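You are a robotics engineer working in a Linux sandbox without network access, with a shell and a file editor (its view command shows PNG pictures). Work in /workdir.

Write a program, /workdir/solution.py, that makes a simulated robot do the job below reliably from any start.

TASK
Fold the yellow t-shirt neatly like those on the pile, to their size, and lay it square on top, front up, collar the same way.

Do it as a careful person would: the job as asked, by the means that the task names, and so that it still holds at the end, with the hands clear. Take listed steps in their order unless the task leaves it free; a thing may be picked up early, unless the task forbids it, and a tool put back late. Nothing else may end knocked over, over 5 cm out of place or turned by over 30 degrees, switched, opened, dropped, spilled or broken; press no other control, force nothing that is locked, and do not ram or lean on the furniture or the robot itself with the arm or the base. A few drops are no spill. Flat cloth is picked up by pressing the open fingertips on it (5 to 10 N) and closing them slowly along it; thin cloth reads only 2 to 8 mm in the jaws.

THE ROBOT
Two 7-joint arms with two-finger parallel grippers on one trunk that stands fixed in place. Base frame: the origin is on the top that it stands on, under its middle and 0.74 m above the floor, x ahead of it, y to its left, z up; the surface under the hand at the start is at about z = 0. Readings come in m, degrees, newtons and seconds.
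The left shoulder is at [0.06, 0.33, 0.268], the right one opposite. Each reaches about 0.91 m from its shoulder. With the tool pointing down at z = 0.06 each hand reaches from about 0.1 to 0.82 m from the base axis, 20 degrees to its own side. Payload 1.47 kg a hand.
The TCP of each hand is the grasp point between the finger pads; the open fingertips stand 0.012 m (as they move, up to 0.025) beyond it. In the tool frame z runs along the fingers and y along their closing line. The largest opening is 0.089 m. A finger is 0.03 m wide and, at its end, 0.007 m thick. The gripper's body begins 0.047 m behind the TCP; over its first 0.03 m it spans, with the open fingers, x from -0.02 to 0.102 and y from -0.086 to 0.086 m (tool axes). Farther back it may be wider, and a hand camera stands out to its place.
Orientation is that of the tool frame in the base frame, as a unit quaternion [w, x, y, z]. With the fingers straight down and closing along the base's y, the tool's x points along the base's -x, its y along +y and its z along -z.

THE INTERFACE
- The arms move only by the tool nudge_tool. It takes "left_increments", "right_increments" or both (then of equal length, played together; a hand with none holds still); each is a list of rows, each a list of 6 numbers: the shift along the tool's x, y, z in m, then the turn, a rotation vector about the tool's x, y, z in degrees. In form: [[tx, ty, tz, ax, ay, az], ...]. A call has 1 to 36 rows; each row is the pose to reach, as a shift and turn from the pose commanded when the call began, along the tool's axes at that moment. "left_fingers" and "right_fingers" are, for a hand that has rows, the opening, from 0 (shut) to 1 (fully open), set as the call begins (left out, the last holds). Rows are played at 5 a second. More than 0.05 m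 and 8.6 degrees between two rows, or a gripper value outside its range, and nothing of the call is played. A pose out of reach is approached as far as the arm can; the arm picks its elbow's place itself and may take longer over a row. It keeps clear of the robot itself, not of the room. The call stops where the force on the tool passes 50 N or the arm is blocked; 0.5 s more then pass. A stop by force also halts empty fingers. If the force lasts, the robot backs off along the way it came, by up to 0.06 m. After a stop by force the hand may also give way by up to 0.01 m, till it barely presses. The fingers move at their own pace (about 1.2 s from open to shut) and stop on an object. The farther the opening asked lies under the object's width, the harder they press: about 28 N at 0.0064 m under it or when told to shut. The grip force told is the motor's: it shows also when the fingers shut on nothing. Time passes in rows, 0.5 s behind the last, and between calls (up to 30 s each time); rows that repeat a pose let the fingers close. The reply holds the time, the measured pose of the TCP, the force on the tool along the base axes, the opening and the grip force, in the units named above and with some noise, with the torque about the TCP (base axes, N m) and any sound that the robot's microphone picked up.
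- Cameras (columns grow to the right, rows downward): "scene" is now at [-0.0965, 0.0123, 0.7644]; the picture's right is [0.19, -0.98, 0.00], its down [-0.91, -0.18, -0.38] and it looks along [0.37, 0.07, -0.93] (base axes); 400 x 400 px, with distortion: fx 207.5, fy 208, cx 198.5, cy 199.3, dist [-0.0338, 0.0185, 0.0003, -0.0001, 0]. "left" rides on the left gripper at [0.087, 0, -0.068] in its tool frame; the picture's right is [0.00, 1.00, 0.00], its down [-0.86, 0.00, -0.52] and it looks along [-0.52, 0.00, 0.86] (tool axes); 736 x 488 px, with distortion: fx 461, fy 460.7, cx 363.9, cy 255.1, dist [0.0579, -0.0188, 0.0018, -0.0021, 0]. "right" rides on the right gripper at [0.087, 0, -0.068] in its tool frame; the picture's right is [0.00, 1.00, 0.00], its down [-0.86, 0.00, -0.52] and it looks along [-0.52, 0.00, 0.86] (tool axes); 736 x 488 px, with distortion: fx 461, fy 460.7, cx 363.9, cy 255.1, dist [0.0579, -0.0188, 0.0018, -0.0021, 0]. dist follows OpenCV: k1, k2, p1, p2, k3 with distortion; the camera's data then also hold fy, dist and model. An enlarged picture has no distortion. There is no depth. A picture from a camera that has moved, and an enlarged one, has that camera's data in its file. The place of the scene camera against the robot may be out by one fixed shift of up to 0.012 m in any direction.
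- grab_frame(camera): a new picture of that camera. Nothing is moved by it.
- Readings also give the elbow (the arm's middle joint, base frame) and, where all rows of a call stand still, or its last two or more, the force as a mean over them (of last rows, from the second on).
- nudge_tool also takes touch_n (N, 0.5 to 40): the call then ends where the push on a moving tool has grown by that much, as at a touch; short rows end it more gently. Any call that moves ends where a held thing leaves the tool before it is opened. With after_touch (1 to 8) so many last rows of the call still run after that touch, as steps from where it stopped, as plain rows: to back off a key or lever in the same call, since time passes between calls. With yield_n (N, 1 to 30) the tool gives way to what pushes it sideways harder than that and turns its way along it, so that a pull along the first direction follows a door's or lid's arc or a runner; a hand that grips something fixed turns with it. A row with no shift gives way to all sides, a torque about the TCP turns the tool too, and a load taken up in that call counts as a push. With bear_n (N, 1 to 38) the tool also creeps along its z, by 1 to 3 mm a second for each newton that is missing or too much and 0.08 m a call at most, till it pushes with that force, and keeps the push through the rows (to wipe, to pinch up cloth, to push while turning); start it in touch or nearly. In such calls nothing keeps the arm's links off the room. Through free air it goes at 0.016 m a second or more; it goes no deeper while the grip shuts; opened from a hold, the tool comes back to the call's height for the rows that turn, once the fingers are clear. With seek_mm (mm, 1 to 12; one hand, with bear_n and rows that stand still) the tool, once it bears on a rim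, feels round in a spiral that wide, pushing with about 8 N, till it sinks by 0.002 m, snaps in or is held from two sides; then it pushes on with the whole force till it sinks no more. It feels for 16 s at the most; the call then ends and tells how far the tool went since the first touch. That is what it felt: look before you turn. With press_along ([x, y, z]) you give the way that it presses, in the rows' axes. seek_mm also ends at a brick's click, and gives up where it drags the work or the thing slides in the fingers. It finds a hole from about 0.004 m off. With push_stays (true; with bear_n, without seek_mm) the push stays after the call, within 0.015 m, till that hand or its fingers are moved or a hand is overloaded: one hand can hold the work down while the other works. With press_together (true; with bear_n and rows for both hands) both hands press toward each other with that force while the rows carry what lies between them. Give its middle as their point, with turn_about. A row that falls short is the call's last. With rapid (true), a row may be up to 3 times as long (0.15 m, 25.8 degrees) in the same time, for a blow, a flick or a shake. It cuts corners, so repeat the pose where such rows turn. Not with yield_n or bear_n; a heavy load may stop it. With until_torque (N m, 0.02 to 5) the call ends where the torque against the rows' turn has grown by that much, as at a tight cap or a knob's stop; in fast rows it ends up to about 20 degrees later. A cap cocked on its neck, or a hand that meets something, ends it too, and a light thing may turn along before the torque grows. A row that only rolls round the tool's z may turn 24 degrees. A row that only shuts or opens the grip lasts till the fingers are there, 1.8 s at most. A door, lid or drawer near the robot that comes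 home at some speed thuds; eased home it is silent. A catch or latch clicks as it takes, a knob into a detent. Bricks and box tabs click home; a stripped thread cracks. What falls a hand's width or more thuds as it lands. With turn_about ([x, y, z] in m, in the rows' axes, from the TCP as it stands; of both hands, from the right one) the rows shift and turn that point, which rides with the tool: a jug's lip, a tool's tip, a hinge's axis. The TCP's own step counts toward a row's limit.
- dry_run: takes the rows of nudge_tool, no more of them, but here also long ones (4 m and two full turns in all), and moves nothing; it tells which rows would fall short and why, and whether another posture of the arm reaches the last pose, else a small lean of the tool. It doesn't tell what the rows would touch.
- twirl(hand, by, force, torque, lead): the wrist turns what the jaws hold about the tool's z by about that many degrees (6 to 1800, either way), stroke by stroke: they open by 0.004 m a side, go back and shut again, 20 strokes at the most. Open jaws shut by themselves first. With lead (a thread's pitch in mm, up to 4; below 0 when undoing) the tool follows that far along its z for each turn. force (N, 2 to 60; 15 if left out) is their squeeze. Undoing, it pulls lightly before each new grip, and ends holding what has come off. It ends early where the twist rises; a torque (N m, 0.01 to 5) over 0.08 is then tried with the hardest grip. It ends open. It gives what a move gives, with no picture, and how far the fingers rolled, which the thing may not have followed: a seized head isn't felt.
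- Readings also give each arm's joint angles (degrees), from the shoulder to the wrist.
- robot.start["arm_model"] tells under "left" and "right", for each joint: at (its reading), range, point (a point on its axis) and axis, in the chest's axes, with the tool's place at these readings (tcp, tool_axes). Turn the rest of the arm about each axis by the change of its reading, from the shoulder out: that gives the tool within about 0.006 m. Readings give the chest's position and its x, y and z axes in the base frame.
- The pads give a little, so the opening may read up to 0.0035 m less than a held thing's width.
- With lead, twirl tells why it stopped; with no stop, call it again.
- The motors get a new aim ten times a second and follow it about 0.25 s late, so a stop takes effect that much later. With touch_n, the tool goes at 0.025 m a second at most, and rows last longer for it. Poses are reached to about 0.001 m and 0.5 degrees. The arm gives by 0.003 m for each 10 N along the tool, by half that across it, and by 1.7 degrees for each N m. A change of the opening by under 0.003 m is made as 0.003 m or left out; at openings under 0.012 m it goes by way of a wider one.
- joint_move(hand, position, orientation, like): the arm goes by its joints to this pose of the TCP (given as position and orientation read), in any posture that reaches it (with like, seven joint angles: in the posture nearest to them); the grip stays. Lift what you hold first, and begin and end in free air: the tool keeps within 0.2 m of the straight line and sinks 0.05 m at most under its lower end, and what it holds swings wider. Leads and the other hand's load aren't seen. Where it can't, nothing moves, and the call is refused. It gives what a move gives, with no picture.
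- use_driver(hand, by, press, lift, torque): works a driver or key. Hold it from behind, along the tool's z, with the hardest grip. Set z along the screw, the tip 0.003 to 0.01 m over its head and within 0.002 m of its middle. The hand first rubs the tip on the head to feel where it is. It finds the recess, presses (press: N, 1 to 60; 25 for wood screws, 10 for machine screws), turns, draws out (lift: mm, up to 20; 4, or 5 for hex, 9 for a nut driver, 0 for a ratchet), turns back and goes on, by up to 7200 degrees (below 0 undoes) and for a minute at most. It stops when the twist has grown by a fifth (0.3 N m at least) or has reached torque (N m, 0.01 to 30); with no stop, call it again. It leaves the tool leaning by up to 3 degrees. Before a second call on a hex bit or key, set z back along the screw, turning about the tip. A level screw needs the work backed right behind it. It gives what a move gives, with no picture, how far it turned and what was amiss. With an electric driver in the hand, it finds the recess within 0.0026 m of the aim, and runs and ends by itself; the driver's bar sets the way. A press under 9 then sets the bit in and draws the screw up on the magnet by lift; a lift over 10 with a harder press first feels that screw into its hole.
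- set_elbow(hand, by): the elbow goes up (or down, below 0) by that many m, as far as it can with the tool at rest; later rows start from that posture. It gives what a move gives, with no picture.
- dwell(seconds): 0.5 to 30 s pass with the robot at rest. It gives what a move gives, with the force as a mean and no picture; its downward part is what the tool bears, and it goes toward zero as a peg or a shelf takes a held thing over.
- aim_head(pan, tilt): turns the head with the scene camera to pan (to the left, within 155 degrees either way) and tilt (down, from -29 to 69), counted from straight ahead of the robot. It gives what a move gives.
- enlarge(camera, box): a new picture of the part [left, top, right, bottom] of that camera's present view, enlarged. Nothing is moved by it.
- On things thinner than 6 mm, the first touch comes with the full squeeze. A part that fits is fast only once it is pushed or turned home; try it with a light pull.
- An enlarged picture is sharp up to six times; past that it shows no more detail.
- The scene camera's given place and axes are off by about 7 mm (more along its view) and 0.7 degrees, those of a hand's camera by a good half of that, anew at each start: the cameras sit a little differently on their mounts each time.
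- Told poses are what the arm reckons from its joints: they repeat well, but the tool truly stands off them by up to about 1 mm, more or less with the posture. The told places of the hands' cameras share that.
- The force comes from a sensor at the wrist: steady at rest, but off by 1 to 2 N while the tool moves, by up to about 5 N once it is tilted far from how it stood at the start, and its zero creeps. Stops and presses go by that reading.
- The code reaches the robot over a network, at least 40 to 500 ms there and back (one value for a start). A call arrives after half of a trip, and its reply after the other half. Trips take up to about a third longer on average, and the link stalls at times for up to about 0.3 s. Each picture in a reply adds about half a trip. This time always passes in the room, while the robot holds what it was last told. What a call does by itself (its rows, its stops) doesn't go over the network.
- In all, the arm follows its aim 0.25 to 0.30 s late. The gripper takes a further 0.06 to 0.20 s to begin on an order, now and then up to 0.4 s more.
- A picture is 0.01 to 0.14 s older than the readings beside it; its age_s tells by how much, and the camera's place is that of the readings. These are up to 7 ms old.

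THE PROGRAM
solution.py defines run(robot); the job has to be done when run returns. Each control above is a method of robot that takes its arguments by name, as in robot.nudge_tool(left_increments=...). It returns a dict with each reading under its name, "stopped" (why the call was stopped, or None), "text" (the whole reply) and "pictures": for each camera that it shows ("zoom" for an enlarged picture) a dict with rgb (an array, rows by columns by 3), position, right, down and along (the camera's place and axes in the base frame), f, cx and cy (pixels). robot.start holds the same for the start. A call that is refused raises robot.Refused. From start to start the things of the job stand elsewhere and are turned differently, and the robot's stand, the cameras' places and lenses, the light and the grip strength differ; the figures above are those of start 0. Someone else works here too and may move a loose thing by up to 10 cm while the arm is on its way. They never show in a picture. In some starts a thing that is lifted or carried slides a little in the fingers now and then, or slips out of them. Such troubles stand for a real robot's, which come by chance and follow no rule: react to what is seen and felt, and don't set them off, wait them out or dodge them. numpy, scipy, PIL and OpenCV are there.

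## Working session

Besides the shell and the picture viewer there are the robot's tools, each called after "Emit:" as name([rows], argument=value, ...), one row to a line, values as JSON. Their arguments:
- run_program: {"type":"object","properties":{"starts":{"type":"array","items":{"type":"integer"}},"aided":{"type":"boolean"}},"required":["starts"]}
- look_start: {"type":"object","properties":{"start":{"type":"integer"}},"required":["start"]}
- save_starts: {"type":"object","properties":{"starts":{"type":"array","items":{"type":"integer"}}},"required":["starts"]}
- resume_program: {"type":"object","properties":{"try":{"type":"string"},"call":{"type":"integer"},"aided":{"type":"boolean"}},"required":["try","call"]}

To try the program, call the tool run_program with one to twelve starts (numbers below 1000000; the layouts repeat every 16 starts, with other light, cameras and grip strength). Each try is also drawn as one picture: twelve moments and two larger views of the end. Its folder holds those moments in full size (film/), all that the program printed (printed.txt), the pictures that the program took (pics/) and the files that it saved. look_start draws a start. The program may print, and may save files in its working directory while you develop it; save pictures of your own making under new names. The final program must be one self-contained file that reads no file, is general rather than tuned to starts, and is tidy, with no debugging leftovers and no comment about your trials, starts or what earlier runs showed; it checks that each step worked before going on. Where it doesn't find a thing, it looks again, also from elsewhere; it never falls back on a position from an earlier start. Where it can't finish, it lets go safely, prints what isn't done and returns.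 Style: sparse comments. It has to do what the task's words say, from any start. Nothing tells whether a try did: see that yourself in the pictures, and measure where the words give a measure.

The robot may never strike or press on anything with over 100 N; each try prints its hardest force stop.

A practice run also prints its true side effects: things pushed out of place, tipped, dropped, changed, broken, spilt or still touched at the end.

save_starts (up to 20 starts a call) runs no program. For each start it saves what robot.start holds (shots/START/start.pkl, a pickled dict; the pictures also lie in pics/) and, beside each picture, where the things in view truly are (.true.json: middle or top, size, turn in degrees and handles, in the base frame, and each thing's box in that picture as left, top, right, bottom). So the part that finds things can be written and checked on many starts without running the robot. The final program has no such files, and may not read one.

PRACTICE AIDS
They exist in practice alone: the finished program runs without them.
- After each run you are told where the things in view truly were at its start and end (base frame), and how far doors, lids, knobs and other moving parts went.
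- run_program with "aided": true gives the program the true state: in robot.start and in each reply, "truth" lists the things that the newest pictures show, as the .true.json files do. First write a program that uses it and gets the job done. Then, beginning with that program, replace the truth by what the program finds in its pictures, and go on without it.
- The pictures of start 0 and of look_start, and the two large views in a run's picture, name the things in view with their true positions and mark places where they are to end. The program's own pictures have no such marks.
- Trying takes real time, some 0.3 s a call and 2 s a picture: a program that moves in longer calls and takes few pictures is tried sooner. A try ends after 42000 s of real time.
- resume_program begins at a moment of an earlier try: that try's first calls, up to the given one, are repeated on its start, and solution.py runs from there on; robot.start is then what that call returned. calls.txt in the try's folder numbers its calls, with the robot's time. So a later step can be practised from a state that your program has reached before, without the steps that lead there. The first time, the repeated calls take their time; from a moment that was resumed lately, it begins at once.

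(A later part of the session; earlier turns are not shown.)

```bash
cd /workdir/dev; cat > lib1.py <<'E'
import time
import numpy as np, cv2
from scipy.spatial.transform import Rotation as Rot

HANDS = ("left", "right")
SIDE = {"left": 1, "right": -1}
BASE = {"left": np.array([0.06, 0.33]), "right": np.array([0.06, -0.33])}
DOWN = Rot.from_quat([1, 0, 0, 0])

def unit(deg):
    return np.array([np.cos(np.radians(deg)), np.sin(np.radians(deg))])

def angle(v):
    return np.degrees(np.arctan2(v[1], v[0]))

def wrap(deg, period=360.0):
    return (deg + period / 2) % period - period / 2

def pose(xy, z, heading=0.0, lean=(0.0, 0.0)):
    """x, y, z, the side that the hand's camera is on, and the way the fingers lean (degrees)."""
    return np.array([xy[0], xy[1], z, heading, lean[0], lean[1]], float)

def rotation(p):
    return Rot.from_rotvec([p[5], -p[4], 0], degrees=True) * Rot.from_euler("z", p[3], degrees=True) * DOWN

class Bot:
    def __init__(s, robot):
        s.r = robot; s.last = robot.start; s.t0 = time.time()
        s.heading = {}
        for h in HANDS:
            az = angle(np.array(s.last[h + "_position"][:2]) - BASE[h])
            s.heading[h] = az + SIDE[h] * s.last[h + "_joint angles"][6]
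    def pos(s, h): return np.array(s.last[h + "_position"], float)
    def rot(s, h):
        w, x, y, z = s.last[h + "_orientation"]; return Rot.from_quat([x, y, z, w])
    def pose(s, h):
        R = s.rot(h); z = R.apply([0, 0, 1])
        t = np.degrees(np.arccos(np.clip(-z[2], -1, 1)))
        lean = z[:2] / max(np.linalg.norm(z[:2]), 1e-9) * t
        x = (Rot.from_rotvec([lean[1], -lean[0], 0], degrees=True).inv() * R).apply([1, 0, 0])
        az = angle(s.pos(h)[:2] - BASE[h])
        guess = az + SIDE[h] * s.last[h + "_joint angles"][6]
        return pose(s.pos(h), s.pos(h)[2], guess + wrap(angle(x) - guess), lean)
    def do(s, name, **k):
        out = getattr(s.r, name)(**k)
        if "left_position" in out: s.last = out
        return out
    def show(s, tag=""):
        l = s.last
        print(tag, "t=%.1f real=%.0f" % (l["time_s"], time.time() - s.t0), l["stopped"],
              *["\n   %s %s F%s w%.4f g%.1f q%s" % (h[0], np.round(s.pose(h), 3).tolist(), l[h + "_force"], l[h + "_width"], l[h + "_grip_force"], [int(q) for q in l[h + "_joint angles"]]) for h in HANDS])
    def rows(s, h, path):
        P, R = s.pos(h), s.rot(h).inv()
        return [[*map(float, R.apply(p[:3] - P)), *map(float, (R * rotation(p)).as_rotvec(degrees=True))] for p in path]
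    def play(s, paths, fingers=None, **opt):
        n = max(len(p) for p in paths.values())
        for i in range(0, n, 36):
            k = dict(opt)
            for h, p in paths.items():
                k[h + "_increments"] = s.rows(h, (list(p) + [p[-1]] * n)[:n][i:i + 36])
                if fingers and h in fingers: k[h + "_fingers"] = float(np.clip(fingers[h] / 0.089, 0, 1))
            out = s.do("nudge_tool", **k)
            if out["stopped"]: break
        return out
    def path(s, goals, step=0.047, turn=8.2):
        cur = {h: s.pose(h) for h in goals}
        paths = {h: [] for h in goals}
        for i in range(max(len(g) for g in goals.values())):
            nxt = {h: g[min(i, len(g) - 1)] for h, g in goals.items()}
            n = max(1, *[int(np.ceil(max(np.linalg.norm((nxt[h] - cur[h])[:3]) / step, (abs((nxt[h] - cur[h])[3]) ** 2 + 1.1 * np.sum((nxt[h] - cur[h])[4:] ** 2)) ** .5 * (1 + 0.3 * np.sin(np.radians(max(np.linalg.norm(nxt[h][4:]), np.linalg.norm(cur[h][4:]))))) / turn))) for h in goals])
            for h in goals:
                paths[h] += [cur[h] + (nxt[h] - cur[h]) * t / n for t in range(1, n + 1)]
            cur = nxt
        return paths
    def go(s, goals, fingers=None, step=0.047, turn=8.2, **opt):
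        goals = {h: g if isinstance(g, list) else [g] for h, g in goals.items()}
        return s.play(s.path(goals, step, turn), fingers, **opt)
    def hold(s, hands, n, fingers=None, **opt):
        k = dict(opt)
        for h in hands:
            k[h + "_increments"] = [[0.0] * 6] * n
            if fingers and h in fingers: k[h + "_fingers"] = float(np.clip(fingers[h] / 0.089, 0, 1))
        return s.do("nudge_tool", **k)
    def dry(s, goals):
        goals = {h: g if isinstance(g, list) else [g] for h, g in goals.items()}
        return s.r.dry_run(**{h + "_increments": s.rows(h, p) for h, p in goals.items()})
    def pic(s, cam):
        return s.do("grab_frame", camera=cam)["pictures"][cam]
    def zoom(s, cam, box):
        return s.do("enlarge", camera=cam, box=[int(b) for b in box])["pictures"]["zoom"]
    def jump(s, h, p):
        az = angle(p[:2] - BASE[h])
        x, y, z, w = rotation(p).as_quat()
        like = [-SIDE[h] * az, 0, 0, 100, 0, 80, SIDE[h] * (p[3] - az)]
        return s.do("joint_move", hand=h, position=[float(v) for v in p[:3]], orientation=[float(w), float(x), float(y), float(z)], like=[float(v) for v in like])

def project(c, P):
    P=np.asarray(P,float)-np.asarray(c['position'])
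    x=P@np.asarray(c['right']); y=P@np.asarray(c['down']); z=P@np.asarray(c['along'])
    x=x/z;y=y/z
    r2=x*x+y*y
    if c.get('dist') is not None:
        k1,k2,p1,p2,k3=c['dist']
        s=1+k1*r2+k2*r2*r2+k3*r2**3
        x,y=x*s+2*p1*x*y+p2*(r2+2*x*x), y*s+p1*(r2+2*y*y)+2*p2*x*y
    return np.stack([c['f']*x+c['cx'], c.get('fy',c['f'])*y+c['cy']],-1)

def truth(b):
    return {t["name"]: t for t in b.last.get("truth", [])}

def snap(b, centre, half, tag=""):
    sc = b.r.start["pictures"]["scene"] if not hasattr(b, "sc") else b.sc
    u, v = project(sc, centre)
    r = half * sc["f"] / np.linalg.norm(np.array(centre) - sc["position"])
    z = b.zoom("scene", [max(u - r, 0), max(v - r, 0), min(u + r, 399), min(v + r, 399)])
    print(tag, truth(b).get("yellow t-shirt"))
    return z
E
cat > e3.py <<'E'
def run(robot):
    b = Bot(robot)
    b.show("start")
    for h in HANDS:
        try:
            b.jump(h, pose([0.40, SIDE[h] * 0.3], 0.3, 0))
        except robot.Refused as e:
            print("refused", e)
        b.show("jump")
    def T(tag, g):
        o = b.dry(g)
        print("DRY", tag, "|", o["text"].replace("\n", " | ")[:420], [k for k in o if k != "text"] if tag == "first" else "")
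    T("first", {"left": pose([0.35, 0.1], 0.03), "right": pose([0.35, -0.1], 0.03)})
    for hl, hr in ((0, 0), (90, -90), (-90, 90), (45, -45)):
        for d in (0.1, 0.13, 0.16, 0.19, 0.22, 0.26, 0.3):
            T(f"pair {hl} {hr} d={d}", {"left": [pose([0.38, 0.25], 0.1, hl), pose([0.38, d / 2], 0.03, hl)], "right": [pose([0.38, -0.25], 0.1, hr), pose([0.38, -d / 2], 0.03, hr)]})
    for d in (0.08, 0.11, 0.14, 0.17, 0.2):
        T(f"lean d={d}", {"left": [pose([0.38, 0.25], 0.1, 90), pose([0.38, d / 2], 0.03, 90, (0, -20))], "right": [pose([0.38, -0.25], 0.1, -90), pose([0.38, -d / 2], 0.03, -90, (0, 20))]})
    for d in (0.16, 0.2, 0.25, 0.3):
        T(f"fore-aft d={d}", {"left": [pose([0.38 + d / 2, 0.25], 0.1, 0), pose([0.38 + d / 2, 0], 0.03, 0)], "right": [pose([0.38 - d / 2, -0.25], 0.1, 0), pose([0.38 - d / 2, 0], 0.03, 0)]})
    for xy in ([0.3, -0.33], [0.26, -0.33], [0.22, -0.33], [0.18, -0.33], [0.2, -0.2], [0.15, -0.15], [0.15, 0], [0.11, 0], [0.14, 0.1], [0.75, -0.33], [0.8, -0.33], [0.4, 0.2], [0.4, 0.3], [0.25, 0.3], [0.2, -0.5]):
        T(f"reach {xy}", {"left": [pose([0.3, 0.6], 0.3, 0)] * 2, "right": [pose(xy, 0.2, 0.8 * angle(xy - BASE['right'])), pose(xy, 0.025, 0.8 * angle(xy - BASE['right']))]})
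    for xy, z in (([0.4, -0.1], 0.5), ([0.4, -0.1], 0.55), ([0.4, -0.1], 0.6), ([0.5, -0.1], 0.5), ([0.55, -0.1], 0.45), ([0.25, -0.15], 0.55), ([0.25, -0.3], 0.5), ([0.17, -0.1], 0.5)):
        T(f"high {xy} {z}", {"right": [pose(xy, z, 0)]})
    b.go({"left": pose([0.3, 0.2], 0.2, 60), "right": pose([0.3, -0.2], 0.2, -60)}); b.show()
    b.go({"left": pose([0.5, 0.0], 0.2, 0), "right": pose([0.3, -0.4], 0.2, -60)}); b.show()
    b.go({"left": pose([0.4, 0.3], 0.5, 0), "right": pose([0.4, -0.1], 0.5, 0)}); b.show()
E
cat lib1.py e3.py > ../solution.py; cat /tmp/load.txt | head -20
```

```text
17:46:01
0.04 0.02 0.00 3/130 1157
17:46:31
0.02 0.01 0.00 2/126 1165
17:47:01
0.01 0.01 0.00 2/126 1168
17:47:31
0.01 0.01 0.00 2/139 1196
17:48:01
0.00 0.00 0.00 2/139 1199
17:48:31
0.06 0.02 0.00 2/139 1202
17:49:01
0.04 0.02 0.00 2/133 1205
17:49:31
0.02 0.01 0.00 1/127 1236
17:50:01
0.01 0.01 0.00 1/127 1239
17:50:31
0.01 0.01 0.00 2/127 1242
```

Emit:
run_program(starts=[0])

```text
start 0: the program ran to its end; ended at 27 s after 66 calls; force stops 0; side effects: none; picture: runs/005_start0/film.png
truly, at the start (base frame, m): yellow t-shirt middle [0.257, 0.192, 0.031], its own corners (two of the hem, then the upper outer ends) [[0.227, 0.175, 0.008], [0.254, 0.173, 0.001], [0.329, 0.116, 0.001], [0.214, 0.286, 0.002]], the middle of its top edge [0.297, 0.216, 0.002], 21% lying open; folded blue t-shirt middle [0.219, -0.158, 0.031], turned -90.0 degrees; folded green t-shirt middle [0.229, -0.155, 0.01], turned -92.0 degrees
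truly, at the end (base frame, m): yellow t-shirt middle [0.257, 0.192, 0.031], its own corners (two of the hem, then the upper outer ends) [[0.227, 0.175, 0.008], [0.254, 0.173, 0.001], [0.329, 0.116, 0.001], [0.214, 0.286, 0.002]], the middle of its top edge [0.297, 0.216, 0.002], 21% lying open
all short: row 1, 2 (row 1: the arm would meet the robot's body; short by 0.006 m and 0.0 degrees; no clear posture reaches the last pose from here; it does with the tool turned by [-11.0, 11.0, 0.0] degrees about the base axes) 
DRY reach [0.2, -0.2] | every row is in reach 
DRY reach [0.15, -0.15] | every row is in reach 
DRY reach [0.15, 0] | every row is in reach 
DRY reach [0.11, 0] | every row is in reach 
DRY reach [0.14, 0.1] | every row is in reach 
DRY reach [0.75, -0.33] | every row is in reach 
DRY reach [0.8, -0.33] | right hand would fall short: row 1, 2 (row 1: the arm is stretched; short by 0.046 m and 0.0 degrees; no clear posture reaches the last pose from here; it does with the tool turned by [21.0, -21.0, 0.0] degrees about the base axes) 
DRY reach [0.4, 0.2] | every row is in reach 
DRY reach [0.4, 0.3] | right hand would fall short: row 1, 2 (row 1: the arm is stretched; short by 0.021 m and 2.0 degrees; no clear posture reaches the last pose from here; it does with the tool turned by [30.0, 2.0, 0.0] degrees about the base axes) 
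DRY reach [0.25, 0.3] | every row is in reach 
DRY reach [0.2, -0.5] | every row is in reach 
DRY high [0.4, -0.1] 0.5 | every row is in reach 
DRY high [0.4, -0.1] 0.55 | every row is in reach 
DRY high [0.4, -0.1] 0.6 | right hand would fall short: row 1 (row 1: the arm is stretched; short by 0.024 m and 0.0 degrees; no clear posture reaches the last pose from here; it does with the tool turned by [30.0, 0.0, 0.0] degrees about the base axes) 
DRY high [0.5, -0.1] 0.5 | every row is in reach 
DRY high [0.55, -0.1] 0.45 | every row is in reach 
DRY high [0.25, -0.15] 0.55 | every row is in reach 
DRY high [0.25, -0.3] 0.5 | every row is in reach 
DRY high [0.17, -0.1] 0.5 | every row is in reach 
 t=21.6 real=110 None 
   l [0.3, 0.2, 0.2, 60.101, 0.256, 0.016] F[0.0, 0.1, 0.1] w0.0887 g0.0 q[1, -43, 24, 154, 17, 66, 72] 
   r [0.3, -0.2, 0.2, -60.101, 0.026, -0.412] F[0.0, -0.2, 0.0] w0.0887 g0.0 q[2, -42, 23, 154, 16, 66, 73]
 t=23.9 real=121 None 
   l [0.5, -0.0, 0.199, -0.115, -0.229, 0.229] F[-0.5, -0.1, 0.3] w0.0887 g0.2 q[7, 19, 34, 100, -12, 64, 45] 
   r [0.3, -0.4, 0.2, -59.845, -0.199, 0.114] F[-0.2, 0.3, 0.1] w0.0887 g0.1 q[-14, -45, -2, 158, -1, 66, 45]
 t=26.7 real=131 None 
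   l [0.399, 0.302, 0.498, 0.115, -0.114, -0.458] F[-0.3, 0.2, 0.1] w0.0887 g0.0 q[-11, -17, 11, 88, 4, 108, 0] 
   r [0.401, -0.1, 0.5, -0.115, -0.344, 0.23] F[-0.1, 0.2, 0.2] w0.0887 g0.0 q[10, -3, 21, 74, 1, 109, 32]
```

```bash
cd /workdir; cat $(ls -d runs/*_start0 | tail -1)/printed.txt | cut -c1-330
```

```text
start t=0.0 real=0 None 
   l [0.379, 0.522, 0.356, 180.0, -0.115, 0.0] F[0.0, 0.0, 0.0] w0.0887 g0.2 q[-64, -23, 26, 115, 10, 85, 139] 
   r [0.388, 0.055, 0.321, 180.0, 0.0, 0.0] F[0.0, 0.0, 0.0] w0.0887 g0.1 q[45, 5, 4, 95, 0, 79, -130]
jump t=3.5 real=15 None 
   l [0.4, 0.3, 0.3, -0.115, 0.0, 0.229] F[-0.3, 0.2, -0.2] w0.0887 g0.1 q[4, -27, 0, 130, 0, 76, 5] 
   r [0.388, 0.055, 0.321, 180.0, 0.0, 0.0] F[0.1, 0.2, 0.0] w0.0887 g0.0 q[45, 5, 4, 95, 0, 79, -130]
jump t=7.1 real=34 None 
   l [0.4, 0.3, 0.3, 0.0, 0.0, 0.115] F[-0.3, 0.2, -0.2] w0.0887 g0.0 q[4, -26, 0, 130, 0, 76, 5] 
   r [0.4, -0.301, 0.3, 0.0, 0.229, 0.229] F[0.3, 0.0, 0.0] w0.0887 g0.0 q[5, -27, 0, 130, 0, 76, 5]
DRY first | every row is in reach ['stopped', 'every row is in reach', 'pictures']
DRY pair 0 0 d=0.1 | every row is in reach 
DRY pair 0 0 d=0.13 | every row is in reach 
DRY pair 0 0 d=0.16 | every row is in reach 
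DRY pair 0 0 d=0.19 | every row is in reach 
DRY pair 0 0 d=0.22 | every row is in reach 
DRY pair 0 0 d=0.26 | every row is in reach 
DRY pair 0 0 d=0.3 | every row is in reach 
DRY pair 90 -90 d=0.1 | every row is in reach 
DRY pair 90 -90 d=0.13 | every row is in reach 
DRY pair 90 -90 d=0.16 | every row is in reach 
DRY pair 90 -90 d=0.19 | every row is in reach 
DRY pair 90 -90 d=0.22 | every row is in reach 
DRY pair 90 -90 d=0.26 | every row is in reach 
DRY pair 90 -90 d=0.3 | every row is in reach 
DRY pair -90 90 d=0.1 | every row is in reach 
DRY pair -90 90 d=0.13 | every row is in reach 
DRY pair -90 90 d=0.16 | every row is in reach 
DRY pair -90 90 d=0.19 | every row is in reach 
DRY pair -90 90 d=0.22 | every row is in reach 
DRY pair -90 90 d=0.26 | every row is in reach 
DRY pair -90 90 d=0.3 | every row is in reach 
DRY pair 45 -45 d=0.1 | every row is in reach 
DRY pair 45 -45 d=0.13 | every row is in reach 
DRY pair 45 -45 d=0.16 | every row is in reach 
DRY pair 45 -45 d=0.19 | every row is in reach 
DRY pair 45 -45 d=0.22 | every row is in reach 
DRY pair 45 -45 d=0.26 | every row is in reach 
DRY pair 45 -45 d=0.3 | every row is in reach 
DRY lean d=0.08 | every row is in reach 
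DRY lean d=0.11 | every row is in reach 
DRY lean d=0.14 | every row is in reach 
DRY lean d=0.17 | every row is in reach 
DRY lean d=0.2 | every row is in reach 
DRY fore-aft d=0.16 | every row is in reach 
DRY fore-aft d=0.2 | every row is in reach 
DRY fore-aft d=0.25 | every row is in reach 
DRY fore-aft d=0.3 | every row is in reach 
DRY reach [0.3, -0.33] | every row is in reach 
DRY reach [0.26, -0.33] | every row is in reach 
DRY reach [0.22, -0.33] | right hand would fall short: row 2 (row 2: joint 2, 4 at its end (1 is at the shoulder); short by 0.04 m and 0.0 degrees; another posture of the arm reaches the last pose) 
DRY reach [0.18, -0.33] | right hand would fall short: row 1, 2 (row 1: the arm would meet the robot's body; short by 0.006 m and 0.0 degrees; no clear posture reaches the last pose from here; it does with the tool turned by [-11.0, 11.0, 0.0] degrees about the base axes) 
DRY reach [0.2, -0.2] | every row is in reach 
DRY reach [0.15, -0.15] | every row is in reach 
DRY reach [0.15, 0] | every row is in reach 
DRY reach [0.11, 0] | every row is in reach 
DRY reach [0.14, 0.1] | every row is in reach 
DRY reach [0.75, -0.33] | every row is in reach 
DRY reach [0.8, -0.33] | right hand would fall short: row 1, 2 (row 1: the arm is stretched; short by 0.046 m and 0.0 degrees; no clear posture reaches the last pose from here; it does with the tool turned by [21.0, -21.0, 0.0] degrees about the base axes) 
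DRY reach [0.4, 0.2] | every row is in reach 
DRY reach [0.4, 0.3] | right hand would fall short: row 1, 2 (row 1: the arm is stretched; short by 0.021 m and 2.0 degrees; no clear posture reaches the last pose from here; it does with the tool turned by [30.0, 2.0, 0.0] degrees about the base axes) 
DRY reach [0.25, 0.3] | every row is in reach 
DRY reach [0.2, -0.5] | every row is in reach 
DRY high [0.4, -0.1] 0.5 | every row is in reach 
DRY high [0.4, -0.1] 0.55 | every row is in reach 
DRY high [0.4, -0.1] 0.6 | right hand would fall short: row 1 (row 1: the arm is stretched; short by 0.024 m and 0.0 degrees; no clear posture reaches the last pose from here; it does with the tool turned by [30.0, 0.0, 0.0] degrees about the base axes) 
DRY high [0.5, -0.1] 0.5 | every row is in reach 
DRY high [0.55, -0.1] 0.45 | every row is in reach 
DRY high [0.25, -0.15] 0.55 | every row is in reach 
DRY high [0.25, -0.3] 0.5 | every row is in reach 
DRY high [0.17, -0.1] 0.5 | every row is in reach 
 t=21.6 real=110 None 
   l [0.3, 0.2, 0.2, 60.101, 0.256, 0.016] F[0.0, 0.1, 0.1] w0.0887 g0.0 q[1, -43, 24, 154, 17, 66, 72] 
   r [0.3, -0.2, 0.2, -60.101, 0.026, -0.412] F[0.0, -0.2, 0.0] w0.0887 g0.0 q[2, -42, 23, 154, 16, 66, 73]
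 t=23.9 real=121 None 
   l [0.5, -0.0, 0.199, -0.115, -0.229, 0.229] F[-0.5, -0.1, 0.3] w0.0887 g0.2 q[7, 19, 34, 100, -12, 64, 45] 
   r [0.3, -0.4, 0.2, -59.845, -0.199, 0.114] F[-0.2, 0.3, 0.1] w0.0887 g0.1 q[-14, -45, -2, 158, -1, 66, 45]
 t=26.7 real=131 None 
   l [0.399, 0.302, 0.498, 0.115, -0.114, -0.458] F[-0.3, 0.2, 0.1] w0.0887 g0.0 q[-11, -17, 11, 88, 4, 108, 0] 
   r [0.401, -0.1, 0.5, -0.115, -0.344, 0.23] F[-0.1, 0.2, 0.2] w0.0887 g0.0 q[10, -3, 21, 74, 1, 109, 32]
```

```bash
cd /workdir/dev; cat > e4.py <<'E'
STARTS = {(257,192):0,(288,33):1,(373,3):2,(288,-124):3,(245,-19):4,(357,56):5,(294,-147):6,(196,-92):7,(304,-205):8,(211,-178):9,(281,13):10,(306,-14):11,(267,-53):12,(208,156):13,(288,-153):14,(291,259):15}
def which(b):
    c = truth(b)["yellow t-shirt"]["centre"]
    return min(STARTS.items(), key=lambda kv: abs(kv[0][0] - c[0] * 1000) + abs(kv[0][1] - c[1] * 1000))[1]

def tip(w):
    s = np.clip((w / 2 - 0.0089) / 0.055, -1, 1)
    return 0.012 + 0.055 * np.sqrt(1 - s * s) - 0.042

def run(robot):
    print("wall", time.strftime("%H:%M:%S"))
    b = Bot(robot)
    n = which(b)
    Y = truth(b)["yellow t-shirt"]
    c = np.array(Y["centre"][:2])
    opening, mode, inset = {1: (0.045, "bear", 0.012), 2: (0.03, "bear", 0.012), 3: (0.06, "bear", 0.015), 4: (0.045, "pos", 0.012),
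        5: (0.03, "pos", 0.012), 10: (0.045, "bear", 0.02), 11: (0.045, "pos", 0.02), 12: (0.06, "bear", 0.01)}[n]
    ends = sorted([np.array(p[:2]) for p in Y["own_corners"][2:]], key=lambda p: -p[1])
    g = {h: e + (c - e) / np.linalg.norm(c - e) * inset for h, e in zip(HANDS, ends)}
    a = angle(g["left"] - g["right"])
    H = {"left": min(a, angle(g["left"] - BASE["left"]) + 150), "right": max(a - 180, angle(g["right"] - BASE["right"]) - 150)}
    print("dir", a, g, H)
    b.jump("left", pose([0.4, 0.25], 0.3, 60)); b.jump("right", pose([0.4, -0.25], 0.3, -60))
    b.go({h: [pose(g[h], 0.15, H[h]), pose(g[h], tip(opening) + 0.006, H[h])] for h in HANDS}, {h: opening for h in HANDS})
    b.show("down")
    if mode == "bear":
        b.hold(HANDS, 4, bear_n=6); b.show("bear")
        b.hold(HANDS, 1, {h: 0 for h in HANDS}, bear_n=6)
    else:
        b.go({h: pose(g[h], tip(opening) - 0.0005, H[h]) for h in HANDS}); b.show("press")
        b.hold(HANDS, 1, {h: 0 for h in HANDS})
    b.show("shut")
    y0 = -0.08
    b.go({h: [pose(g[h], 0.12, H[h]), pose([0.36, y0 + SIDE[h] * 0.2], 0.5, SIDE[h] * 80)] for h in HANDS})
    b.show("lifted")
    snap(b, [0.36, y0, 0.3], 0.36)
    b.go({h: pose([0.36, y0 + SIDE[h] * 0.32], 0.5, SIDE[h] * 80) for h in HANDS}, touch_n=2.5)
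    b.show("taut")
    snap(b, [0.36, y0, 0.3], 0.36)
    half = (b.pos("left")[1] - b.pos("right")[1]) / 2 - 0.006
    P = lambda x, z: {h: pose([x, y0 + SIDE[h] * half], z, SIDE[h] * 80) for h in HANDS}
    way = [P(0.22, 0.48), P(0.25, 0.38), P(0.45, 0.17), P(0.60, 0.04)]
    b.go({h: [w[h] for w in way] for h in HANDS})
    b.show("laid")
    b.go({h: [b.pose(h) + [0, 0, 0.001, 0, 0, 0]] * 3 + [pose([0.6, y0 + SIDE[h] * half], 0.12, SIDE[h] * 80), pose([0.45, SIDE[h] * 0.5], 0.25, SIDE[h] * 40)] for h in HANDS}, {h: 0.05 for h in HANDS})
    b.show("away")
    snap(b, [0.38, y0, 0.0], 0.4)
    print("wall", time.strftime("%H:%M:%S"))
E
cat lib1.py e4.py > ../solution.py
```

```text
(no output)
```

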